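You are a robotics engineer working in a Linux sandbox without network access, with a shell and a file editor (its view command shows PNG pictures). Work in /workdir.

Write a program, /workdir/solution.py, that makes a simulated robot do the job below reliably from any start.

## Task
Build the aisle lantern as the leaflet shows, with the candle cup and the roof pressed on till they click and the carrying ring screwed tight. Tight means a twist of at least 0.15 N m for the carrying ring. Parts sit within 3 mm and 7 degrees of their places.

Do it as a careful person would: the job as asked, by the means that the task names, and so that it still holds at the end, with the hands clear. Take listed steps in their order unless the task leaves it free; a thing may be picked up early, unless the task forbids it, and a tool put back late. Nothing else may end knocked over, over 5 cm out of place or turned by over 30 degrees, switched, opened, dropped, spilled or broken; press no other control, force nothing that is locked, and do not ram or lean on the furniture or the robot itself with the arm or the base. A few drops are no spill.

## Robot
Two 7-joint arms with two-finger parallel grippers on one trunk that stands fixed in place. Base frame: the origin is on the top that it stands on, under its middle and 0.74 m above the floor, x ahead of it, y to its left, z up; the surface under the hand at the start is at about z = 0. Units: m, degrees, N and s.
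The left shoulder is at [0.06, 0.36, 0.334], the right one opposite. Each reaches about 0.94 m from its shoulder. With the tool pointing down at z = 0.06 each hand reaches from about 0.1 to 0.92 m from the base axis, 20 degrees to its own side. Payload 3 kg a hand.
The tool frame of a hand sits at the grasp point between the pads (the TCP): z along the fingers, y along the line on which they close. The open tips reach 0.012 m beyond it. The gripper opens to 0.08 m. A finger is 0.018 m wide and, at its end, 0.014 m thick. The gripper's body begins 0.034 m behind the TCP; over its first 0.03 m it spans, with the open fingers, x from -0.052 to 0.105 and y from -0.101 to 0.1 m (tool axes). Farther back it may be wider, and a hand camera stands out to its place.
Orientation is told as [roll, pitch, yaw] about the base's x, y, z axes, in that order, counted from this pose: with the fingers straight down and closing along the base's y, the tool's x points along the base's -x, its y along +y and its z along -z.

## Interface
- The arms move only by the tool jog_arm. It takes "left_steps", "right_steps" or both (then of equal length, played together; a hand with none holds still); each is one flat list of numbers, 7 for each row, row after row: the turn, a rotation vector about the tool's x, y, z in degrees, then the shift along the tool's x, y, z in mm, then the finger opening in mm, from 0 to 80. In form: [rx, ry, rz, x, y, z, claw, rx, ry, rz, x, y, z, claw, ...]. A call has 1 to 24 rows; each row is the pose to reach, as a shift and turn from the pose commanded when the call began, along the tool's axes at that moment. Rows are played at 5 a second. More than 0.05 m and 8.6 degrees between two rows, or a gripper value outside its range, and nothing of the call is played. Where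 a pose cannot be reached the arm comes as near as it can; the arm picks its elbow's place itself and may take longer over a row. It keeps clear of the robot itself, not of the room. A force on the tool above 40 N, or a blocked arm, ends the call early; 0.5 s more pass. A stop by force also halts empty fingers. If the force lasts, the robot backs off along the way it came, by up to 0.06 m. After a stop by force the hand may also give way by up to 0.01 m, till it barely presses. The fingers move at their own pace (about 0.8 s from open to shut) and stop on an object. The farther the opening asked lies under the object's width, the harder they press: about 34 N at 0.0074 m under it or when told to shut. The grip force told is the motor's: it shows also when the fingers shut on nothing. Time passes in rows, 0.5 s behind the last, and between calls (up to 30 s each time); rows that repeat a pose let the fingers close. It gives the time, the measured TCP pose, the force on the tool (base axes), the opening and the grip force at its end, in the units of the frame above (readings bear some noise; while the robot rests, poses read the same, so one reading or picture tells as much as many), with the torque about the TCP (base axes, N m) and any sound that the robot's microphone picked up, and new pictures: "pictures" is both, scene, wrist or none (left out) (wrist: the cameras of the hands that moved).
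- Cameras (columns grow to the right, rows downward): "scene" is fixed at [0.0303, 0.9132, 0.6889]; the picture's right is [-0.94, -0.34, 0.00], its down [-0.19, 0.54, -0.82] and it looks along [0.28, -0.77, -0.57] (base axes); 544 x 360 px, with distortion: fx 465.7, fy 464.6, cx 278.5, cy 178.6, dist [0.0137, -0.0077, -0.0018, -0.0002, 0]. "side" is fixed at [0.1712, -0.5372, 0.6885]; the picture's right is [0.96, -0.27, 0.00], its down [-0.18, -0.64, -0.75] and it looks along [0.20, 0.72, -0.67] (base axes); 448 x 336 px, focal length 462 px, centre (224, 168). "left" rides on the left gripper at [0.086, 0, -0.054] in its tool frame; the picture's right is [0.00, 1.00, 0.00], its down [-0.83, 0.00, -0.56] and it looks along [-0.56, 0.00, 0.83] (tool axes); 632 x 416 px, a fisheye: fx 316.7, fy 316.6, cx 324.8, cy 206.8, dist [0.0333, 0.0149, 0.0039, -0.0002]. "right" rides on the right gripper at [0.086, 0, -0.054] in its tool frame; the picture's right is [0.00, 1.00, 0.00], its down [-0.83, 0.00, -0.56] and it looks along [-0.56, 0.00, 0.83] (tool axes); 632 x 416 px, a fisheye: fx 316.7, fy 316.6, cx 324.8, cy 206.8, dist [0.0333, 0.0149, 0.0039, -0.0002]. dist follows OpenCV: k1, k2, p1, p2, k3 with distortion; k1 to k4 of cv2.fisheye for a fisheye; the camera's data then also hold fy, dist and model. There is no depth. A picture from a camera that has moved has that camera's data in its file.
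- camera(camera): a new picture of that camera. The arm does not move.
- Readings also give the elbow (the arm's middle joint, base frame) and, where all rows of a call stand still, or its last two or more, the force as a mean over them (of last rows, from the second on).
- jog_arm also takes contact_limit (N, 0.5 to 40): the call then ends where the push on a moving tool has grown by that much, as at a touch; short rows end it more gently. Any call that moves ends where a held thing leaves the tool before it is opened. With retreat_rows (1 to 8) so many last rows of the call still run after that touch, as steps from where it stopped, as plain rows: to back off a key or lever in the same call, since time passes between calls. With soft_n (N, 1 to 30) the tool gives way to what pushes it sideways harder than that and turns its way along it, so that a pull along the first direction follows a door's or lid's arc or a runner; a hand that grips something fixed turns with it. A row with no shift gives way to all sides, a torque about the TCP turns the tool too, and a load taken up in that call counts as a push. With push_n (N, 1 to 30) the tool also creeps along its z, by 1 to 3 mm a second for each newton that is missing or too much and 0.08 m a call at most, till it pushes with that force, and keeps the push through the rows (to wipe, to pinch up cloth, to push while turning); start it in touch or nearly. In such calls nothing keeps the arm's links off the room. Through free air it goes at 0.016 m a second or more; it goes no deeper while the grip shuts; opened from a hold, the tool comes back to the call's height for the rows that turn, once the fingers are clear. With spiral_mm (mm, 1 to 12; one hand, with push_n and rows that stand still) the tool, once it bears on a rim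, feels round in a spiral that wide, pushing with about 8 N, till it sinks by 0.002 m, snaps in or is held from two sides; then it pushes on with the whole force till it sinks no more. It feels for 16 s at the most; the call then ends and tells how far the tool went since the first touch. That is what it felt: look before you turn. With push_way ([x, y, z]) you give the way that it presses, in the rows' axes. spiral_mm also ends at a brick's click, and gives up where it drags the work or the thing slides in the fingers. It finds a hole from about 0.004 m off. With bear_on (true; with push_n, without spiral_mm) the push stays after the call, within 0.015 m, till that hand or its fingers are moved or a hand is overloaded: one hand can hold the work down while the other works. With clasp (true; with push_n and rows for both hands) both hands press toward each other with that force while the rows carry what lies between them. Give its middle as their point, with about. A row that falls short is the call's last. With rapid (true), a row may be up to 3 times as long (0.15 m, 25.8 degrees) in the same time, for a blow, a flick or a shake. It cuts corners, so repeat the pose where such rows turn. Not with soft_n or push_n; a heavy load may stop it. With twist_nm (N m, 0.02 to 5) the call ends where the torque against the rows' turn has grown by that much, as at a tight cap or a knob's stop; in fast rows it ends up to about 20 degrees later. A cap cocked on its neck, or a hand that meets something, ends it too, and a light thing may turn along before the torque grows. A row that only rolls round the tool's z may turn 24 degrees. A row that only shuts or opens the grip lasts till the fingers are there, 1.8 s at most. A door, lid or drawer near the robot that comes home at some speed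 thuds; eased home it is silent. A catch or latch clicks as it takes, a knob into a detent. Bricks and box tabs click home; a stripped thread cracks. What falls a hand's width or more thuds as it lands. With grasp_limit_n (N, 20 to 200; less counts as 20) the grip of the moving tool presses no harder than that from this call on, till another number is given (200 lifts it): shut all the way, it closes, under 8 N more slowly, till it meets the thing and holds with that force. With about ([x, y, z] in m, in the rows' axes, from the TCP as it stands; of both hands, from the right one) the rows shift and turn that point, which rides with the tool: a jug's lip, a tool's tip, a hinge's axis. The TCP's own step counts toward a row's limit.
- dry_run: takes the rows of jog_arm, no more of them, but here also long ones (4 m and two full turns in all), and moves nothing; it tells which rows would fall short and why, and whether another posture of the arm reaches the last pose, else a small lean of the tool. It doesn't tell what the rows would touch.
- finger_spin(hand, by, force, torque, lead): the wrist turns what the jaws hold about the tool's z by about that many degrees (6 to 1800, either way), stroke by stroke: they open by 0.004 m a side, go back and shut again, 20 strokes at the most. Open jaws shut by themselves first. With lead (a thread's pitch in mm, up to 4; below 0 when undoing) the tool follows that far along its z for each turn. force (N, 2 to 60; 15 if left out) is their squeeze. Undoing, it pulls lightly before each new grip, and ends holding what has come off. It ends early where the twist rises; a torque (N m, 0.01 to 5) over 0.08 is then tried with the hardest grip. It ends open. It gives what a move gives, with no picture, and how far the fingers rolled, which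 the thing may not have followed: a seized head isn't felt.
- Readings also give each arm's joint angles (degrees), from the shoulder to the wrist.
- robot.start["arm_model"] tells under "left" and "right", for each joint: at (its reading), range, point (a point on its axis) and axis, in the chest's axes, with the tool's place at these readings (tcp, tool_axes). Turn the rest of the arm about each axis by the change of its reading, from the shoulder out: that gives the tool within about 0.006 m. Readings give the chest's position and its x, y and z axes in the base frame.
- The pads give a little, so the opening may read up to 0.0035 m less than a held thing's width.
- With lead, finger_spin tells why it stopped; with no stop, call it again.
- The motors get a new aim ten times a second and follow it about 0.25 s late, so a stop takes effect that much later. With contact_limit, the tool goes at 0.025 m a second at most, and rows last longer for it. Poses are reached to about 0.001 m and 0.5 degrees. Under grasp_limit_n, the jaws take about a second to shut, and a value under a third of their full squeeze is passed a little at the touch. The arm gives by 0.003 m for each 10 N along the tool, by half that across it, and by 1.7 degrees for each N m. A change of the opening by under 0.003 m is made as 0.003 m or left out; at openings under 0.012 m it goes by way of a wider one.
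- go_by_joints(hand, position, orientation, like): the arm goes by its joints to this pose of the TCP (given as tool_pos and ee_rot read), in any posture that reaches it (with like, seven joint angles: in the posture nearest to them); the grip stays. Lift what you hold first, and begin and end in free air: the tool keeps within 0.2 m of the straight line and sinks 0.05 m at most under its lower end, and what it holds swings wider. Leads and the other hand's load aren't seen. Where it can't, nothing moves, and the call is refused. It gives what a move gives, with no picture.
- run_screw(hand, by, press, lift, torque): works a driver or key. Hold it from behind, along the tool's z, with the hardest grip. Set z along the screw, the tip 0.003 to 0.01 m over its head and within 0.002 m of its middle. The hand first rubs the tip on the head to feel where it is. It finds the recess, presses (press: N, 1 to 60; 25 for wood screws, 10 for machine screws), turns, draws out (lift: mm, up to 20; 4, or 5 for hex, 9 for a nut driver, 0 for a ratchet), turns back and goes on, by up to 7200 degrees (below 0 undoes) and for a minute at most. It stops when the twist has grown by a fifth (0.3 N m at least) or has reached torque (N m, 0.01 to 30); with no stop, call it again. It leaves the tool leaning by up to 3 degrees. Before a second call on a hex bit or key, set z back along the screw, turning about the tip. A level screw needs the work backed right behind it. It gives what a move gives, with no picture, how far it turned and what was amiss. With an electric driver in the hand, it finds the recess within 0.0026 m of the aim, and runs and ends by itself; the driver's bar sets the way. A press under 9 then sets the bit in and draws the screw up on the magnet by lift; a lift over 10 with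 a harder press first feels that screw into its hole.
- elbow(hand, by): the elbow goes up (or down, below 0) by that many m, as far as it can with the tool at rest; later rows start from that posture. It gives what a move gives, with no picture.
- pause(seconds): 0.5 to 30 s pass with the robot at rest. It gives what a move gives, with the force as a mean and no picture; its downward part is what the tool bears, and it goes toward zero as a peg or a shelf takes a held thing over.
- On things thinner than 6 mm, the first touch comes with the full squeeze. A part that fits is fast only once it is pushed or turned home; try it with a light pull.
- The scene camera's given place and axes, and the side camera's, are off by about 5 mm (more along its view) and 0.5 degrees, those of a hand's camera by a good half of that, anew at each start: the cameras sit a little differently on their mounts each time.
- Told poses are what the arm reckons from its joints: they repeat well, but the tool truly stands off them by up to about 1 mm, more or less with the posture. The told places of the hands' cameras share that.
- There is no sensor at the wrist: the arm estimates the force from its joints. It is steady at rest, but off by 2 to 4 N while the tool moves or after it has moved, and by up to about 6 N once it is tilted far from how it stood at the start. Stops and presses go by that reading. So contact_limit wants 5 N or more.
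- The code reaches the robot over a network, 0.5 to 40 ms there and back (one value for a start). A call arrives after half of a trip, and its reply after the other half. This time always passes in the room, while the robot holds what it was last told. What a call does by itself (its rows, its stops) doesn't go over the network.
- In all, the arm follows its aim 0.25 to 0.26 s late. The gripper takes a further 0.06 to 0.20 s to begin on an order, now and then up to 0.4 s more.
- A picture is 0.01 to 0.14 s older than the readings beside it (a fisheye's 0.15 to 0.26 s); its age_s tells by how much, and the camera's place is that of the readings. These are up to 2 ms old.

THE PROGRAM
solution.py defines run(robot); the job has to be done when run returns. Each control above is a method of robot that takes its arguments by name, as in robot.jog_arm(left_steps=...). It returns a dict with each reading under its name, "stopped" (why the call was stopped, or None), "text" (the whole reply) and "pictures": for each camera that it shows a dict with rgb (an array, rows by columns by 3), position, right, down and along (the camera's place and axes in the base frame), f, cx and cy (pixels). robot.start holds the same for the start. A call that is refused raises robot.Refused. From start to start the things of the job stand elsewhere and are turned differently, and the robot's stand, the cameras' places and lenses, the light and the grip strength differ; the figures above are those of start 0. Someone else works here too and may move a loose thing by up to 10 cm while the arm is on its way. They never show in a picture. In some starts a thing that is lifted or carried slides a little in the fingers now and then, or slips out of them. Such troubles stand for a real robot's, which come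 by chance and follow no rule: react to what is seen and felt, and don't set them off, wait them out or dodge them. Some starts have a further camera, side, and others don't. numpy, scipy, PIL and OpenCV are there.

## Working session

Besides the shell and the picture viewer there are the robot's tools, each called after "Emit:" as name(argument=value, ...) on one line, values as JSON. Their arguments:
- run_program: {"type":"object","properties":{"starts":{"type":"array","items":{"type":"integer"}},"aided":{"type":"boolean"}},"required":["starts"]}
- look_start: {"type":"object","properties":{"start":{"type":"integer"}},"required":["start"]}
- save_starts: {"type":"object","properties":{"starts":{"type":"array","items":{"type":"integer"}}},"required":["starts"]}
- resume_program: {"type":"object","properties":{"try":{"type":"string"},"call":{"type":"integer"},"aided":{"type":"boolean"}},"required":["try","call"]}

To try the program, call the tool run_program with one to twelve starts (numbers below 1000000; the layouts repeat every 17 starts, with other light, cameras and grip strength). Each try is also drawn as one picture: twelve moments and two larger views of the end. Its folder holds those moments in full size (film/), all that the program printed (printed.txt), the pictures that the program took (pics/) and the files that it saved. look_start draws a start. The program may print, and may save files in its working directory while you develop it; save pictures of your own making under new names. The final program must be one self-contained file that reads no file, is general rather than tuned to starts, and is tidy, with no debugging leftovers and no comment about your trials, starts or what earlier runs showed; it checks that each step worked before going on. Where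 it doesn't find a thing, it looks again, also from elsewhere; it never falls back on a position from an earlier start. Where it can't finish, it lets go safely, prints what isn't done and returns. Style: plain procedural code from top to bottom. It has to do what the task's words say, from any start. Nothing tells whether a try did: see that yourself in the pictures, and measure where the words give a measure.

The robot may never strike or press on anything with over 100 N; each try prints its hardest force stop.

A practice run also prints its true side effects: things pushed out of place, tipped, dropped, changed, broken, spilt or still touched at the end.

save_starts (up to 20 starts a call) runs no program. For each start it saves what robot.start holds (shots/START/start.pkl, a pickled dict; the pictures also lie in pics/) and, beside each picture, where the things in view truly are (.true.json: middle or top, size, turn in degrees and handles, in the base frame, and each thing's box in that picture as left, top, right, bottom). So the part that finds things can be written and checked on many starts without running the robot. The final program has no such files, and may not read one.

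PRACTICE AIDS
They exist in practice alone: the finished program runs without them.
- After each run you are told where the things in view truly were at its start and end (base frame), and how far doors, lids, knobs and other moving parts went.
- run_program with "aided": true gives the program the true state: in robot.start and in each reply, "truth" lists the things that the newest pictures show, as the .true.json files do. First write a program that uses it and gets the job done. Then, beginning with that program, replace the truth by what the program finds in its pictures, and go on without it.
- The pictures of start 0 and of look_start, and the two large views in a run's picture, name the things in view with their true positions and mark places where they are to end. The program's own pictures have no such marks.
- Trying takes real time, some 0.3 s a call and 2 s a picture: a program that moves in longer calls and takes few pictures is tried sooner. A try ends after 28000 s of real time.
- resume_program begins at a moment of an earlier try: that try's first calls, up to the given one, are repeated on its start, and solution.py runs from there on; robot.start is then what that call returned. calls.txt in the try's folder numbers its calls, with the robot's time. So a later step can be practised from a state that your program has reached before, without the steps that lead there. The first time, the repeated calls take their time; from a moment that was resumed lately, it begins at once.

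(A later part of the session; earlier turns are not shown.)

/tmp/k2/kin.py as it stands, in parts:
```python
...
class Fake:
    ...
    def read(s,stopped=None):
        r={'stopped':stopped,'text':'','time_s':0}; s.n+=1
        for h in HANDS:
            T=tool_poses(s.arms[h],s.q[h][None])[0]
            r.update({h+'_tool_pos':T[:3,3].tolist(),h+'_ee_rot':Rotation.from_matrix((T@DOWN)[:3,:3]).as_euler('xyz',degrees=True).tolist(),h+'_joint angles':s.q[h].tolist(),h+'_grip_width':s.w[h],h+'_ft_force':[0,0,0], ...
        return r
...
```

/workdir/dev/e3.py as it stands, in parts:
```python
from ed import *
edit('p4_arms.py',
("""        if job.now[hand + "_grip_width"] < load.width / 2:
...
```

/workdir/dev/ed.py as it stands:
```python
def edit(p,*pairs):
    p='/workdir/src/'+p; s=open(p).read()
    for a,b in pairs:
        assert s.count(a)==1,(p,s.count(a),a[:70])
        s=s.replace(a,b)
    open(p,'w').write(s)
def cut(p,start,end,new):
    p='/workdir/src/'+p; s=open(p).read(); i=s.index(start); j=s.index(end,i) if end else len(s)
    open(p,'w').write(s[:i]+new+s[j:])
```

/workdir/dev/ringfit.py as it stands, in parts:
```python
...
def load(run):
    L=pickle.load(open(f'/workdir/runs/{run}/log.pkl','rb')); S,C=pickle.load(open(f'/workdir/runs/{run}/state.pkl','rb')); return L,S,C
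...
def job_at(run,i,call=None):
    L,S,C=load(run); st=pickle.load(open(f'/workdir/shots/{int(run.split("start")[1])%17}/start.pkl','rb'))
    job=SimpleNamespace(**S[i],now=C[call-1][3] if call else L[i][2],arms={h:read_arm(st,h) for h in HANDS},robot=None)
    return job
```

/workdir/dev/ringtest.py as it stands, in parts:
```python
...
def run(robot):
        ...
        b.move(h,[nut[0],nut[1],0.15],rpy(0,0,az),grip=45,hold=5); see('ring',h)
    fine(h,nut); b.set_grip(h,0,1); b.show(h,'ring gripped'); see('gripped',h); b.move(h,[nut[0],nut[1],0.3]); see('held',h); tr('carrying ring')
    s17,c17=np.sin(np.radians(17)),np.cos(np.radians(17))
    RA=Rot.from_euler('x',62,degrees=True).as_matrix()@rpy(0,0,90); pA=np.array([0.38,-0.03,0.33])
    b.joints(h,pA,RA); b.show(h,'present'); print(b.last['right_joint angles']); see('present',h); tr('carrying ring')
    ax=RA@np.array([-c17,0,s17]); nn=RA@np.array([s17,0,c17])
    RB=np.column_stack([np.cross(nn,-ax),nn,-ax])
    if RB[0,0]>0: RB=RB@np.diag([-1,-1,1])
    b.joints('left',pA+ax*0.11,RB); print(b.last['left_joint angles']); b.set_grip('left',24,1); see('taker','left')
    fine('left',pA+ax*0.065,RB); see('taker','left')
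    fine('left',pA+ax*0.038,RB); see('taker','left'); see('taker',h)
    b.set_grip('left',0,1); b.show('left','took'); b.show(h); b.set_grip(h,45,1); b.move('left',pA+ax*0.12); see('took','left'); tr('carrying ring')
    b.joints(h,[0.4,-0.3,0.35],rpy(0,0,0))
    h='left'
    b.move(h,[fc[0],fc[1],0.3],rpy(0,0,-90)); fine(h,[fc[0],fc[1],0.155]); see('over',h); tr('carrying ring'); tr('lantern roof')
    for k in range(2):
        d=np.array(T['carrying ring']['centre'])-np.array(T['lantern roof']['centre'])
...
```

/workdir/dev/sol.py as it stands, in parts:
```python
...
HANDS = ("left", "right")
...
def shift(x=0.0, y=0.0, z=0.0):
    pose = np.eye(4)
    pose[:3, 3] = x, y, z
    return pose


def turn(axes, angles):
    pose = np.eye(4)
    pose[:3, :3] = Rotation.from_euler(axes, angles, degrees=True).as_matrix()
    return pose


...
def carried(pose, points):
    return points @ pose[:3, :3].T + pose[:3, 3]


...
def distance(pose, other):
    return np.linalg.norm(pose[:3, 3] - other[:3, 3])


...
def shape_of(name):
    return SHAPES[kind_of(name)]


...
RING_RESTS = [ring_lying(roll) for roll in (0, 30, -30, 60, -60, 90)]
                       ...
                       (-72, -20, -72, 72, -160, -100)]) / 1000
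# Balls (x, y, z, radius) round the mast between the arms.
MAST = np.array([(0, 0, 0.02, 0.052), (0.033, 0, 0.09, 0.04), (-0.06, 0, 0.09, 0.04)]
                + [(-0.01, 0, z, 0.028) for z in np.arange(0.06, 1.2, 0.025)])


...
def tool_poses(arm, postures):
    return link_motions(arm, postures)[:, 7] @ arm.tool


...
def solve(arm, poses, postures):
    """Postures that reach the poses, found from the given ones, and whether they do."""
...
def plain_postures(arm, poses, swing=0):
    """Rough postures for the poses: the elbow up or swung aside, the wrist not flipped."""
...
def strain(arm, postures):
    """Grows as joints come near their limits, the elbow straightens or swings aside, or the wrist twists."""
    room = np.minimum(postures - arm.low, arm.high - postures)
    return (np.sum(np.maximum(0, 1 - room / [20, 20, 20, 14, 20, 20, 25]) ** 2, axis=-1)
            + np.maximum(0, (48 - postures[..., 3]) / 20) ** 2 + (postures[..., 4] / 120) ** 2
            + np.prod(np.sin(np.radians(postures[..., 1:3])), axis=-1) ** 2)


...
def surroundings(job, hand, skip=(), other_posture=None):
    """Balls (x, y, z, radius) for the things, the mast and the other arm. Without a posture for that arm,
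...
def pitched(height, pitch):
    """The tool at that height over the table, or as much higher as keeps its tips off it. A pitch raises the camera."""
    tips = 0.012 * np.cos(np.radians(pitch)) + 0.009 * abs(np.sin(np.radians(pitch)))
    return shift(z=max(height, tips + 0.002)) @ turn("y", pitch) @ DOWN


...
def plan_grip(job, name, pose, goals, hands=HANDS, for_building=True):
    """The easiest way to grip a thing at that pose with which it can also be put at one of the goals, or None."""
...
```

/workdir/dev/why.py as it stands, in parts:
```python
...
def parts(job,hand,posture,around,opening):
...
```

```bash
cd /workdir/dev; cat glide.py; cat kin.sh; ls; cat kin.py 2>/dev/null | head -90
```

```text
"""kinematic test: a thing is shifted just as its step begins"""
import kin,sol,sys,copy,os
from kin import *
patch()
STEPS=["frame","cup","candle",*PANES,"roof","hood","ring"]
def snaps(s):
    f=f'/tmp/snap{s}.pkl'
    if os.path.exists(f): return pickle.load(open(f,'rb'))
    out={}
    def ds(job,step):
        out[step]=copy.deepcopy(job); DO(job,step)
    sol.do_step=ds; go(s); sol.do_step=DO; pickle.dump(out,open(f,'wb')); return out
PERSIST=sol.persist
def trial(s,name,k,S):
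    job=copy.deepcopy(S[name]); rng=np.random.default_rng([s,k,len(name)]); a=(k+rng.uniform())*np.pi/3
    P=shift(*rng.uniform(0.06,0.1)*np.array([np.cos(a),np.sin(a)]))@job.things[name]
    oth=cKDTree(np.vstack([carried(v,shape_of(n).shell)[:,:2] for n,v in job.things.items() if n!=name]))
    for t in np.linspace(0.3,1,5):
        pts=carried(job.things[name]*(1-t)+P*t,shape_of(name).shell)[:,:2]
        if oth.query(pts)[0].min()<0.012 or not (cdist(pts,[(0,0),(0.06,0.36),(0.06,-0.36)]).min(axis=0)>[0.08,0.1,0.1]).all() or P[0,3]<0 or P[1,3]<-0.47: return
    job.things[name]=P; OUT.clear(); t0=time.time()
    try:
        ok=PERSIST(job,name) and (name!='frame' or all(PERSIST(job,n) for n in STEPS[1:]))
    except Exception: ok=False; OUT.append(traceback.format_exc()[-400:])
    print('OK  ' if ok else 'FAIL',(s,name,k),np.round(P[:2,3],3),' '.join(dict.fromkeys(OUT))[:300],f'({time.time()-t0:.0f}s)',flush=True)
    return job
if __name__=='__main__':
    for s,name,k in eval(sys.argv[1]): trial(s,name,k,snaps(s))
#!/bin/bash
cd /workdir/dev; export OMP_NUM_THREADS=1
python3 kin.py "list($1)[0::2]" > /tmp/a.txt 2>&1 & python3 kin.py "list($1)[1::2]" > /tmp/b.txt 2>&1; wait; cat /tmp/a.txt /tmp/b.txt | sort -n -s
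__pycache__
build.py
bundle.pkl
bundle.py
calls.py
crops.py
dbg.py
dbg2.py
dbg3.py
e1.py
e2.py
e3.py
e_tmp.py
ed.py
feas.py
fing.py
geo.py
glide.py
harness.py
heard.py
kin.py
kin.sh
layouts.pkl
lib.py
probe_eval.py
ringcal.py
ringfit.py
ringtest.py
scores.py
search_test.py
sheet.py
slips.py
sol.py
stub.py
survey_test.py
t70.py
t81.py
t89.py
t_balls.py
t_bold.py
t_flat.py
t_flat2.py
t_flat3.py
t_hand.py
t_lying.py
t_pane.py
t_pane2.py
t_panes.py
t_tmp.py
t_why.py
t_wick.py
tables.pkl
tr.py
truth.py
verdict.py
vis.py
way.py
why.py
x_flat.py
x_flat2.py
x_invert.py
x_refuse.py
x_slant.py
"""Kinematic dry run of the job's logic with perfect sight."""
import sys,time,pickle,traceback,numpy as np
import sol, truth
from sol import *
lay=pickle.load(open('/workdir/dev/layouts.pkl','rb'))
class Refused(Exception): pass
class Fake:
    Refused=Refused
    def __init__(s,st):
        s.start=st; s.arms={h:read_arm(st,h) for h in HANDS}; s.q={h:np.array(st[h+'_joint angles'],float) for h in HANDS}; s.w={h:0.08 for h in HANDS}
        for a in s.arms.values(): a.high[3]+=4
        s.n=0
    def read(s,stopped=None):
        r={'stopped':stopped,'text':'','time_s':0}; s.n+=1
        for h in HANDS:
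            T=tool_poses(s.arms[h],s.q[h][None])[0]
            r.update({h+'_tool_pos':T[:3,3].tolist(),h+'_ee_rot':Rotation.from_matrix((T@DOWN)[:3,:3]).as_euler('xyz',degrees=True).tolist(),h+'_joint angles':s.q[h].tolist(),h+'_grip_width':s.w[h],h+'_ft_force':[0,0,0],h+'_ft_torque':[0,0,0]})
        return r
    def go_by_joints(s,hand,position,orientation,like):
        s.q[hand]=solve(s.arms[hand],(shift(*position)@turn('xyz',orientation)@DOWN)[None],np.array([like]))[0][0]; return s.read()
    def jog_arm(s,left_steps=None,right_steps=None,**o):
        for h,st in(('left',left_steps),('right',right_steps)):
            if st:
                rows=np.reshape(st,(-1,7)); T=tool_poses(s.arms[h],s.q[h][None])[0]
                for r in rows[np.unique(np.r_[np.arange(0,len(rows),4),len(rows)-1])]:
                    s.q[h]=solve(s.arms[h],nudged(T,np.r_[r[3:6]/1000,np.radians(r[:3])])[None],s.q[h][None])[0][0]
                s.w[h]=max(rows[-1,6]/1000,0.003)
        return s.read()
    def pause(s,**k): return s.read()
OUT=[]; DO=sol.do_step
def d(p): return f"{p.hand[0]}{p.cost:.1f}/{np.degrees(np.arcsin(p.tool[2,0])):.0f}"
def patch():
    sol.take_view=lambda job,hand:SimpleNamespace(blockers=[]); sol.look_for=lambda *a:0; sol.take_note=lambda job:None
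    sol.fit=lambda view,form,pose,*a:(pose,1.0-difference(a[0],pose)[5]**2); sol.press_home=lambda *a:None; sol.screw_down=lambda job:sol.reach_loop(job); sol.print=lambda *a:OUT.append('| '+' '.join(map(str,a))) if ':' in str(a[0]) else None
    def grasp(job,hand,name,in_tool,widths,fb=True):
        width=0.0265 if name=='ring' and widths[1]>0.02 else (widths[0]+widths[1])/2
        job.held[hand]=SimpleNamespace(name=name,in_tool=in_tool,width=width,opening=job.opening[hand],for_building=fb); set_opening(job,hand,width); return True
    sol.grasp=grasp
    take=sol.take
    def t(job,name,plan):
        r=take(job,name,plan); OUT.append(f'{name[:2]}:{d(plan)}'+('' if r else '!')); return r
    sol.take=t
    put=sol.put_down
    def p(job,hand,spots): put(job,hand,spots); OUT.append('>')
    sol.put_down=p
def things_of(s,seed=None):
    things={**{k:v for k,v in truth.layout(s).items() if k=='leaflet'},**{k:v.copy() for k,v in lay[s].items()}}
    if seed:
        rng=np.random.default_rng(seed)
        for name in rng.permutation(['frame','cup','candle','roof','hood','ring'])[:3]:
            for _ in range(100):
                a=rng.uniform(0,2*np.pi); c=shift(*things[name][:2,3]); P=shift(*rng.uniform(0.04,0.1)*np.array([np.cos(a),np.sin(a)]))@c@turn('z',rng.uniform(-180,180))@inverse(c)@things[name]
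                pts=carried(P,shape_of(name).shell)[:,:2]
                oth=np.vstack([carried(v,shape_of(k).shell)[:,:2] for k,v in things.items() if k!=name])
                if cKDTree(oth).query(pts)[0].min()>0.025 and cdist(pts,[(0,0),(0.06,0.36),(0.06,-0.36)]).min(axis=0).__gt__([0.1,0.14,0.14]).all() and P[0,3]>0.08 and P[1,3]>-0.36: things[name]=P; break
    return things
def go(s,seed=None,lying=None):
    st=pickle.load(open(f'/workdir/shots/{s}/start.pkl','rb')); robot=Fake(st); OUT.clear()
    def survey(job):
        job.things=things_of(s,seed); job.rack+=PANES
        job.things.update({pane: job.things["block"] @ slot for pane, slot in zip(PANES, SLOTS)})
        job.table=np.array([[1,0,-0.75],[-1,0,-0.1],[0,1,-0.7],[0,-1,-0.45]]) if s==5 else job.table
        if lying:
            rng=np.random.default_rng(s)
            for name in('candle','cup'):
                for _ in range(100):
                    P=shift(*job.things[name][:2,3]+rng.normal(size=2)*0.02)@turn('z',rng.uniform(0,360))@shift(z=0.018)@turn('y',TIPPED[name][0])
                    if cKDTree(footprints(job,[name])).query(carried(P,shape_of(name).shell)[:,:2])[0].min()>0.008: job.things[name]=P; break
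        go.job=job
    sol.first_survey=survey
    t0=time.time()
    def once(job,step): sol.do_step(job,step); return True
    sol.persist=once
    if lying: sol.PANES=[]; sol.do_step=lambda job,step,f=DO: f(job,step) if step in('survey','frame') else install(job,step) if step in('cup','candle') else None
    try: sol.run(robot)
    except Exception as e: OUT.append('FAIL '+(str(e) if isinstance(e,Trouble) else traceback.format_exc()[-500:]))
    print(s,seed or '',' '.join(OUT),f'({time.time()-t0:.0f}s)',flush=True)
if __name__=='__main__':
    patch()
    for s in eval(sys.argv[1]): go(*s) if isinstance(s,tuple) else go(s)
```

```bash
cd /workdir/dev; export OMP_NUM_THREADS=1; cat > t_tmp.py <<'E'
import glob,pickle,re,numpy as np
from sol import *
n=0;tot=0
for d in sorted(glob.glob('/workdir/runs/0[234]*_start*')):
    r=int(d.split('/')[-1][:3])
    if r not in (24,25,26,27,34,35,40,42): continue
    try: S,C=pickle.load(open(d+'/state.pkl','rb')); T=open(d+'/trace.txt').read()
    except Exception: continue
    tot+=1; slipped=set(); out=[]
    for line in T.split('\n'):
        m=re.match(r'(\w+).*: the (\w+).* slipped',line)
        if m: slipped.add(m[2])
        m=re.match(r'  #(\d+) look . (\w+) moved ([\d.inf]+)',line)
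        if m and float(m[3])>30 and m[2] not in slipped and m[2]!='ring' or m and m[2]=='ring' and float(m[3])>45 and 'ring' not in slipped:
            i=int(m[1]); ks=sorted(S); nx=[k for k in ks if k>i]
            if i in S and nx:
                a,b=S[i]['things'][m[2]],S[nx[0]]['things'][m[2]]
                out.append(f"{m[2]} {np.round(a[:2,3],2)}>{np.round(b[:2,3],2)} {distance(a,b)*100:.0f}")
    if out: n+=1; print(d.split('start')[1],'; '.join(out))
print(n,tot)
E
python3 t_tmp.py
```

```text
26 cup [0.17 0.27]>[0.1  0.23] 8
31 roof [0.38 0.18]>[0.38 0.2 ] 2; roof [0.36 0.17]>[0.35 0.17] 1; roof [0.35 0.16]>[0.35 0.17] 1
58 cup [0.23 0.11]>[0.16 0.14] 8; candle [0.4  0.39]>[0.42 0.37] 4; candle [0.42 0.37]>[0.4  0.39] 3; candle [0.38 0.4 ]>[0.41 0.39] 3; candle [0.38 0.39]>[0.4  0.39] 3; candle [0.4  0.39]>[0.4  0.39] 0; candle [0.4  0.39]>[0.4  0.39] 0; candle [0.4  0.39]>[0.4  0.39] 0; candle [0.4  0.39]>[0.4  0.39] 0; candle [0.4  0.39]>[0.4  0.41] 3; candle [0.4  0.41]>[0.4  0.39] 3; candle [0.4  0.39]>[0.42 0.37] 4; candle [0.43 0.37]>[0.4  0.39] 4; candle [0.4  0.39]>[0.4  0.39] 0; candle [0.4  0.39]>[0.42 0.37] 4; candle [0.43 0.37]>[0.4  0.39] 4; candle [0.4  0.39]>[0.4  0.39] 0; candle [0.4  0.39]>[0.42 0.37] 4; candle [0.42 0.37]>[0.4  0.39] 3; candle [0.4  0.39]>[0.43 0.38] 3; candle [0.43 0.38]>[0.4  0.39] 4; candle [0.4  0.39]>[0.4  0.39] 0; candle [0.4  0.39]>[0.43 0.37] 4; candle [0.43 0.37]>[0.4  0.39] 3; candle [0.4  0.39]>[0.4  0.39] 0; candle [0.4  0.39]>[0.4  0.39] 0; candle [0.4  0.39]>[0.42 0.37] 4; candle [0.43 0.37]>[0.4  0.39] 4; candle [0.4  0.39]>[0.4  0.39] 0; candle [0.4  0.39]>[0.42 0.37] 4; candle [0.43 0.37]>[0.4  0.39] 4; candle [0.4  0.39]>[0.4  0.39] 0; candle [0.4  0.39]>[0.42 0.37] 4; candle [0.42 0.37]>[0.4  0.39] 3; candle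 [0.4  0.39]>[0.43 0.38] 3; candle [0.43 0.38]>[0.4  0.39] 4; candle [0.4  0.39]>[0.4  0.39] 0; candle [0.4  0.39]>[0.4  0.39] 0; candle [0.4  0.39]>[0.42 0.37] 4; candle [0.42 0.37]>[0.4  0.39] 3; candle [0.4  0.39]>[0.4  0.39] 0; candle [0.4  0.39]>[0.4  0.39] 0; candle [0.4  0.39]>[0.4  0.39] 0; candle [0.4  0.39]>[0.42 0.37] 3; candle [0.42 0.37]>[0.4  0.39] 3; candle [0.38 0.4 ]>[0.41 0.39] 3; candle [0.41 0.39]>[0.38 0.4 ] 3; candle [0.38 0.4 ]>[0.41 0.39] 3; candle [0.41 0.39]>[0.43 0.38] 3; candle [0.43 0.38]>[0.41 0.39] 3; candle [0.41 0.39]>[0.43 0.38] 3; candle [0.43 0.38]>[0.4  0.39] 4; candle [0.4  0.39]>[0.4  0.39] 0; candle [0.4  0.39]>[0.4  0.39] 0; candle [0.4  0.39]>[0.4  0.39] 0; candle [0.4  0.39]>[0.4  0.39] 0; candle [0.4  0.39]>[0.4  0.39] 0; candle [0.4  0.39]>[0.4  0.39] 0; candle [0.4  0.39]>[0.4  0.39] 0; candle [0.4  0.39]>[0.42 0.37] 4; candle [0.43 0.37]>[0.4  0.39] 4; candle [0.4  0.39]>[0.4  0.39] 0; candle [0.4  0.39]>[0.42 0.37] 4; candle [0.42 0.37]>[0.4  0.39] 3; candle [0.38 0.41]>[0.4  0.39] 3; candle [0.4  0.39]>[0.4  0.39] 0; candle [0.4  0.39]>[0.42 0.37] 4; candle [0.42 0.37]>[0.4  0.39] 3; candle [0.38 0.4 ]>[0.4  0.43] 3; candle [0.4  0.43]>[0.4  0.39] 4; candle [0.4  0.39]>[0.43 0.38] 3; candle [0.43 0.38]>[0.4  0.39] 3; candle [0.4  0.39]>[0.42 0.37] 3; candle [0.43 0.38]>[0.4  0.39] 4; candle [0.4  0.39]>[0.4  0.39] 0; candle [0.4  0.39]>[0.42 0.37] 4; candle [0.42 0.37]>[0.4  0.39] 3; candle [0.38 0.4 ]>[0.41 0.39] 3; candle [0.41 0.39]>[0.43 0.38] 3; candle [0.43 0.38]>[0.41 0.39] 3; candle [0.41 0.39]>[0.43 0.38] 3; candle [0.43 0.38]>[0.4  0.39] 4; candle [0.4  0.39]>[0.4  0.39] 0; candle [0.4  0.39]>[0.42 0.37] 4; candle [0.43 0.37]>[0.4  0.39] 4; candle [0.4  0.39]>[0.4  0.39] 0; candle [0.4  0.39]>[0.42 0.37] 4; candle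 [0.43 0.37]>[0.4  0.39] 4; candle [0.4  0.39]>[0.4  0.39] 0; candle [0.4  0.39]>[0.42 0.37] 4; candle [0.42 0.37]>[0.4  0.39] 3; candle [0.4  0.39]>[0.43 0.38] 3
65 candle [0.31 0.34]>[0.36 0.33] 5; candle [0.36 0.33]>[0.31 0.34] 5; candle [0.31 0.34]>[0.36 0.33] 5; candle [0.36 0.33]>[0.31 0.34] 5; candle [0.31 0.34]>[0.36 0.33] 5; candle [0.36 0.33]>[0.31 0.34] 5; candle [0.31 0.34]>[0.36 0.33] 5; candle [0.36 0.33]>[0.31 0.34] 5
72 frame [0.25 0.07]>[0.19 0.05] 7; frame [0.19 0.05]>[0.22 0.12] 8
73 candle [0.24 0.01]>[0.26 0.11] 10
78 roof [0.44 0.25]>[0.51 0.22] 7
81 frame [0.18 0.1 ]>[0.26 0.11] 8
101 frame [0.19 0.16]>[0.2  0.11] 5
105 cup [0.21 0.3 ]>[0.23 0.35] 5
107 cup [0.22 0.03]>[0.23 0.03] 1; roof [0.58 0.09]>[0.55 0.15] 7
110 hood [ 0.28 -0.23]>[ 0.23 -0.18] 7
99 roof [0.52 0.35]>[0.46 0.37] 6
114 roof [0.4  0.35]>[0.42 0.45] 10
118 cup [0.42 0.01]>[ 0.51 -0.03] 10
119 frame [0.18 0.19]>[0.1  0.15] 9
121 roof [0.39 0.37]>[0.39 0.43] 7
123 cup [0.07 0.19]>[0.01 0.16] 6
124 cup [0.56 0.03]>[0.6  0.09] 8
128 roof [0.28 0.45]>[0.21 0.51] 9
132 frame [0.18 0.1 ]>[0.11 0.14] 8
135 frame [0.2  0.14]>[0.17 0.04] 11; frame [0.17 0.04]>[0.16 0.08] 4
136 hood [ 0.52 -0.  ]>[0.48 0.03] 5
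142 frame [0.14 0.19]>[0.06 0.18] 8
24 92
```

```bash
cd /workdir/dev; export OMP_NUM_THREADS=1; cat > t_tmp.py <<'E'
from why import *
import glob,re
job=job_at('040_start123',9); job.things={}
def rep(hand,q,other,opening=0.062,label=''):
    q=np.array(q,float); ar=surroundings(job,hand,other_posture=other); 
    T=tool_poses(job.arms[hand],q[None])[0]
    print(label,hand[0],np.round(q).astype(int),np.round(T[:3,3],2),'| mast:',parts(job,hand,q,MAST,opening),'| other:',parts(job,hand,q,ar[len(MAST):],opening))
for d in sorted(glob.glob('/workdir/runs/0[2-4]*_start*')):
    try: T=open(d+'/trace.txt').read()
    except Exception: continue
    if "meet the robot" not in T and 'refused' not in T: continue
    try: S,C=pickle.load(open(d+'/state.pkl','rb'))
    except Exception: continue
    seen=set()
    for tag,n,k,r in C:
        if "meet the robot" in r.get('text',''):
            h='left' if 'left_steps' in k else 'right'
            key=(h,tuple(np.round(np.array(r[h+'_joint angles'])/10)))
            if key in seen: continue
            seen.add(key); rep(h,r[h+'_joint angles'],np.array(r[OTHER[h]+'_joint angles']),r[h+'_grip_width'],'MEET '+d.split('/')[-1][:3]+d.split('start')[1])
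S,C=pickle.load(open('/workdir/runs/040_start123/state.pkl','rb'))
oth=np.array(C[60][3]['left_joint angles']) if 'left_joint angles' in C[60][3] else None; print(oth)
for q in ([159,27,-55,125,-23,53,-59],[137,27,-27,118,-47,74,-41],[138,22,-21,112,-39,82,-39],[148,40,-48,107,1,90,-36],[149,21,-37,104,0,92,-32]): rep('right',q,oth,label='REF')
for q in ([154,24,-43,124,-31,55,-57],[135,17,-12,106,-32,90,-36],[144,11,-25,102,-1,94,-30]): rep('right',q,oth,label='OK')
E
python3 t_tmp.py | cut -c1-210 | tail -30
```

```text
MEET 040123 r [160  24 -58 128 -13  46 112] [0.01 0.16 0.18] | mast: 13 link5 vs [-0.01  0.    0.38  0.03] | other: 7 box1 vs [0.   0.35 0.33 0.09]
MEET 040123 l [ 20  -7 113 168 -38  54 -14] [0.01 0.16 0.08] | mast: 22 box1 vs [-0.06  0.    0.09  0.04] | other: 40 box0 vs [0.06 0.36 0.14 0.08]
[ 84.4 -15.1   2.5  45.1   1.6 150.1  85.3]
REF r [159  27 -55 125 -23  53 -59] [0.01 0.16 0.18] | mast: 30 link4 vs [-0.01  0.    0.53  0.03] | other: 15 box0 vs [0.06 0.36 0.2  0.1 ]
REF r [137  27 -27 118 -47  74 -41] [0.02 0.16 0.18] | mast: 20 link4 vs [-0.01  0.    0.51  0.03] | other: 18 box0 vs [0.06 0.36 0.2  0.1 ]
REF r [138  22 -21 112 -39  82 -39] [-0.06  0.15  0.23] | mast: 50 link4 vs [-0.01  0.    0.56  0.03] | other: 43 box0 vs [0.   0.35 0.33 0.09]
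REF r [148  40 -48 107   1  90 -36] [0.   0.11 0.16] | mast: 39 box9 vs [-0.01  0.    0.16  0.03] | other: 16 link6 vs [0.   0.35 0.33 0.09]
REF r [149  21 -37 104   0  92 -32] [-0.13  0.11  0.26] | mast: 49 link4 vs [-0.01  0.    0.58  0.03] | other: 71 box1 vs [0.   0.35 0.33 0.09]
OK r [154  24 -43 124 -31  55 -57] [-0.04  0.16  0.17] | mast: 33 box0 vs [-0.01  0.    0.21  0.03] | other: 68 box0 vs [0.06 0.36 0.2  0.1 ]
OK r [135  17 -12 106 -32  90 -36] [-0.13  0.13  0.29] | mast: 67 link4 vs [-0.01  0.    0.58  0.03] | other: 82 box0 vs [0.   0.35 0.33 0.09]
OK r [144  11 -25 102  -1  94 -30] [-0.19  0.09  0.34] | mast: 54 link4 vs [-0.01  0.    0.63  0.03] | other: 130 box0 vs [0.   0.35 0.33 0.09]
```

```bash
cd /workdir/dev; export OMP_NUM_THREADS=1; cat > e_tmp.py <<'E'
from ed import *
edit('p4_arms.py',
('''# Balls (x, y, z, radius) round the mast between the arms.
MAST = np.array([(0, 0, 0.02, 0.052), (0.033, 0, 0.09, 0.04), (-0.06, 0, 0.09, 0.04)]
                + [(-0.01, 0, z, 0.028) for z in np.arange(0.06, 1.2, 0.025)])
''','''# Balls (x, y, z, radius) round the mast between the arms, and the room behind it that the robot keeps out of.
MAST = np.array([(0, 0, 0.02, 0.052), (0.033, 0, 0.09, 0.04), (-0.06, 0, 0.09, 0.04)]
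                + [(-0.01, 0, z, 0.028) for z in np.arange(0.06, 1.2, 0.025)]
                + [(-0.06, 0, z, 0.035) for z in np.arange(0.3, 0.8, 0.04)])
'''))
E
python3 e_tmp.py; python3 build.py
cat > zone.py <<'E'
from why import *
import sol
job=job_at('042_start140',15); job.cramped=True; job.failed={h:[] for h in HANDS}; job.lantern=['frame']; job.rack=['block']
for h in HANDS: job.now={**job.now,h+'_joint angles':[0,-15,0,45,0,150,-45]}
def pose_of(kind,x,y):
    if kind=='lying': return 'cup',shift(x,y,0.018)@turn('z',140)@turn('y',80)@shift(z=-0.024)
    if kind=='ring': return 'ring',shift(x,y)@turn('z',200)@RING_RESTS[0]
    return kind,shift(x,y)@turn('z',10)
def zone(kind):
    print(kind)
    for x in (0.0,0.04,0.08,0.12):
        row=''
        for y in (0.06,0.1,0.14,0.18,0.22):
            name,P=pose_of(kind,x,y); job.things={name:P}
            if cdist(carried(P,shape_of(name).shell)[:,:2],[(0,0),(0.06,0.36)]).min(axis=0).__lt__([0.055,0.1]).any(): row+='     #    '; continue
            p=plan_grip(job,name,P,[shift(0.1)@P] if name=='frame' else [],for_building=False)
            row+=f' {p.hand[0]}{p.cost:4.1f}/{np.degrees(np.arcsin(p.tool[2,0])):3.0f}' if p else '     -    '
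        print(f'{x:.2f}',row,flush=True)
if __name__=='__main__':
    exec(sys.argv[2] if len(sys.argv)>2 else '')
    for k in sys.argv[1].split(','): zone(k)
E
time (python3 zone.py cup,ring > /tmp/a.txt & python3 zone.py lying,hood > /tmp/b.txt; wait); paste /tmp/a.txt /tmp/b.txt
```

```text
2116 lines
cup	lying
0.00      #     r 3.3/ 42 r 3.2/ 52 l 2.9/ 52 l 2.6/ 52	0.00      #     r 3.0/ 52 r 3.7/ 52 r 3.9/ 52 l 4.0/ 52
0.04      #     r 1.8/ 42 r 2.9/ 30 r 2.9/ 42 l 3.3/ 62	0.04      #     r 2.8/ 42     -     r 4.2/-30     -    
0.08  r 2.0/ 52 r 1.4/ 30 r 1.7/ 30 r 1.9/ 30 l 2.9/ 62	0.08  r 3.1/-30 r 2.0/ 30 r 2.1/ 30 r 2.2/ 30 l 4.3/ 52
0.12  l 1.4/ 30 r 1.2/ 30 r 1.0/ 15 r 1.3/-18 r 1.6/-18	0.12  l 1.8/ 30 r 1.6/ 30 r 1.1/-18 r 1.1/-18 r 2.2/-18
ring	hood
0.00      #         -     l 4.1/ 52 l 3.8/ 52 l 4.7/ 52	0.00      #         -         -         -     l 4.7/ 42
0.04  r 3.6/ 42 r 3.2/ 30     -     l 5.2/ 52     #    	0.04      #     r 2.0/ 30     -         -         -    
0.08  r 2.8/ 30 r 2.4/ 30 r 2.5/ 30 r 2.2/ 30     #    	0.08      -     r 1.3/ 30 r 1.7/ 30 r 1.8/ 30     -    
0.12  l 1.8/ 30 r 1.8/-18 r 1.5/ 15 r 1.2/ -0     #    	0.12  l 1.4/ 30 r 1.2/ 15 r 1.1/ 15 r 1.2/ -0 r 1.5/-18
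real	1m12.540s
user	2m21.243s
sys	0m0.151s
```

```bash
cd /workdir/dev; export OMP_NUM_THREADS=1; cat > var1.py <<'E'
def postures_for(job, hand, poses):
    arm = job.arms[hand]
    swings = np.array(SW)
    postures, reached = solve(arm, np.tile(poses, (len(swings), 1, 1)), np.vstack([plain_postures(arm, poses, angle) for angle in swings]))
    costs = np.where(reached, strain(arm, postures), np.inf).reshape(len(swings), -1)
    return postures.reshape(len(swings), -1, 7), costs + np.abs(swings)[:, None] / 200
sol.postures_for=postures_for
E
time (python3 zone.py hood,ring "sol.LIFT=0.07" > /tmp/a.txt & python3 zone.py hood,ring "SW=[0,25,-25,50,-50,70,-70,90,-90,120,-120];exec(open('var1.py').read())" > /tmp/b.txt; wait); paste /tmp/a.txt /tmp/b.txt
cat > t_tmp.py <<'E'
from zone import *
for x,y in ((0.04,0.14),(0.04,0.18),(0,0.14)):
  job.things={}; print(x,y)
  for pitch in (0,15,30,42,-18,-30):
    tools=np.array([shift(x,y)@turn('z',a)@pitched(0.013,pitch) for a in range(0,360,15)])
    for hand in HANDS: why(job,'cup',None,tools,hand,swings=[0,25,-25,50,-50,70,-70,90,-90,120,-120],label=str(pitch),height=0.08)
E
python3 t_tmp.py | cut -c1-170 | head -26
```

```text
hood	hood
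0.00      #     l 3.8/-18 r 2.8/ 42 l 3.1/ 15 l 3.4/ 15	0.00      #     l 4.3/-18 r 3.8/ 42 l 4.4/ 42 l 4.4/ 42
0.04      #     r 1.9/ 30 r 2.7/-18 l 4.2/ 42 l 3.9/ 42	0.04      #     r 2.0/ 30     -         -         -    
0.08      -     r 1.4/ 30 r 1.8/ 30 r 1.8/ 30 l 3.9/ 42	0.08      -     r 1.3/ 30 r 1.7/ 30 r 1.8/ 30     -    
0.12  l 1.4/ 30 r 1.2/ 15 r 0.8/ 15 r 0.8/ -0 r 1.4/-18	0.12  l 1.4/ 30 r 1.2/ 15 r 1.0/ 15 r 1.2/ -0 r 1.5/-18
ring	ring
0.00      #     l 3.8/ 42 l 3.9/ 30 l 3.8/ 52 l 3.9/ 52	0.00      #     r 3.7/ 42 l 4.1/ 52 l 3.8/ 52 l 4.7/ 52
0.04  r 3.5/ 42 r 3.7/ 30 l 4.5/ 15 l 4.6/ 52     #    	0.04  r 3.6/ 42 r 3.2/ 30     -     l 4.8/ 52     #    
0.08  r 2.8/ 30 l 2.6/ 15 r 2.5/ 15 r 2.2/ 30     #    	0.08  r 2.8/ 30 r 2.4/ 30 r 2.5/ 30 r 2.2/ 30     #    
0.12  r 1.9/ 30 r 1.5/-18 r 1.3/ 15 r 0.7/ -0     #    	0.12  l 1.8/ 30 r 1.8/-18 r 1.5/ 15 r 1.2/ -0     #    
0.04 0.14
0 l both: [  30   23   38  167 -111   15   87] s1.5 26 box3 vs [0.06 0.36 0.   0.1 ] | up 40 box5 vs [-0.01  0.    0.21  0.03] || low only 26
0 r both: [160  62 -62 127  81  52  73] s1.7 -2 box0 vs [0.   0.   0.02 0.05] | up -27 link4 vs [-0.06  0.    0.46  0.04] || low only -2
15 l both: [ 73  16  24 163 139   9 -14] s1.6 18 link5 vs [-0.01  0.    0.23  0.03] | up 8 l6 own || low only 20
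15 r both: [ 41  45  44 125 -35  39  66] s0.3 -3 box5 vs [0.06 0.36 0.14 0.1 ] | up 0 box5 vs [0.06 0.36 0.2  0.1 ] || low only 8
30 l both: [ 20  29  58 166 109   6 -19] s1.5 18 box0 vs [0.06 0.36 0.   0.1 ] | up 30 box0 vs [0.03 0.   0.09 0.04] || low only 18
30 r both: [ 63  33  23 130  39  28  47] s0.2 1 box1 vs [0.03 0.   0.09 0.04] | up 13 link5 vs [-0.01  0.    0.46  0.03] || low only 1
42 l both: [ 22 -62 114 165 -95 -16  26] s1.7 12 box1 vs [0.06 0.36 0.   0.1 ] | up 24 box1 vs [0.06 0.36 0.14 0.08] || low only 12
42 r both: [ 57  37  25 126  46  38  37] s0.2 3 box0 vs [0.06 0.36 0.   0.12] | up 18 box0 vs [0.03 0.   0.09 0.04] || low only 3
-18 l both: [   5   37   40  165 -121    9   -2] s1.6 7 box1 vs [0.03 0.   0.09 0.04] | up 24 box0 vs [0.03 0.   0.09 0.04] || low only 20
-18 r both: [  45   43   41  124  -25   39 -121] s0.2 14 box1 vs [0.06 0.36 0.14 0.1 ] | up 6 link5 vs [-0.01  0.    0.38  0.03] || low only 14
-30 l both: [151  34  -6 163 100 -19  33] s1.1 -3 table | up 18 box0 vs [-0.01  0.    0.13  0.03] || low only -3
-30 r both: [  68   34   17  126   31   37 -139] s0.1 -3 table | up 10 box1 vs [0.06 0.36 0.2  0.1 ] || low only -3
0.04 0.18
0 l both: [135  18 -15 167 133   7 -58] s1.8 5 link5 vs [-0.01  0.    0.21  0.03] | up -2 l6 own || low only 33
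0 r both: [161  75 -68 120  87  64  15] s2.0 -14 box0 vs [0.06 0.36 0.   0.12] | up -14 link4 vs [-0.06  0.    0.42  0.04] || low only 9
15 l both: [ -30  -27  125  167 -108   -9   40] s1.6 1 box0 vs [0.06 0.36 0.   0.1 ] | up 6 link5 vs [-0.01  0.    0.31  0.03] || low only 17
15 r both: [ 157   59  -54  124   70   31 -155] s1.2 -3 box0 vs [0.06 0.36 0.   0.12] | up -13 link4 vs [-0.06  0.    0.42  0.04] || low only 8
30 l both: [ 14  33  58 167 -56  44  41] s1.0 -1 link6 vs [-0.01  0.    0.23  0.03] | up -2 link6 vs [-0.01  0.    0.31  0.03] || low only 2
30 r both: [ 61  39  34 126  82   2  48] s0.6 8 box1 vs [0.03 0.   0.09 0.04] | up -2 link5 vs [-0.01  0.    0.28  0.03] || low only 8
42 l both: [ 65  22  39 164 -57  52  13] s0.6 -2 box5 vs [-0.06  0.    0.09  0.04] | up 11 box1 vs [-0.01  0.    0.16  0.03] || low only 13
42 r both: [ 27  58  52 134   5   1  86] s0.4 -4 box0 vs [0.06 0.36 0.   0.12] | up 6 box0 vs [0.06 0.36 0.14 0.1 ] || low only -4
-18 l both: [  77   26  -16  164 -110  -18  -39] s1.2 5 box0 vs [0.06 0.36 0.   0.1 ] | up 14 box0 vs [0.06 0.36 0.14 0.08] || low only 19
-18 r both: [ 57  40  24 126 -81   6  49] s0.5 16 link5 vs [0.03 0.   0.09 0.04] | up -11 link5 vs [-0.01  0.    0.26  0.03] || low only 16
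-30 l both: [  14   33   58  167  -56   44 -139] s1.0 -3 table | up -2 link6 vs [-0.01  0.    0.31  0.03] || low only -3
-30 r both: [  53   43   42  127   72   -4 -126] s0.6 -3 table | up -3 link5 vs [-0.01  0.    0.28  0.03] || low only -3
real	2m1.291s
user	3m4.111s
sys	0m0.196s
```

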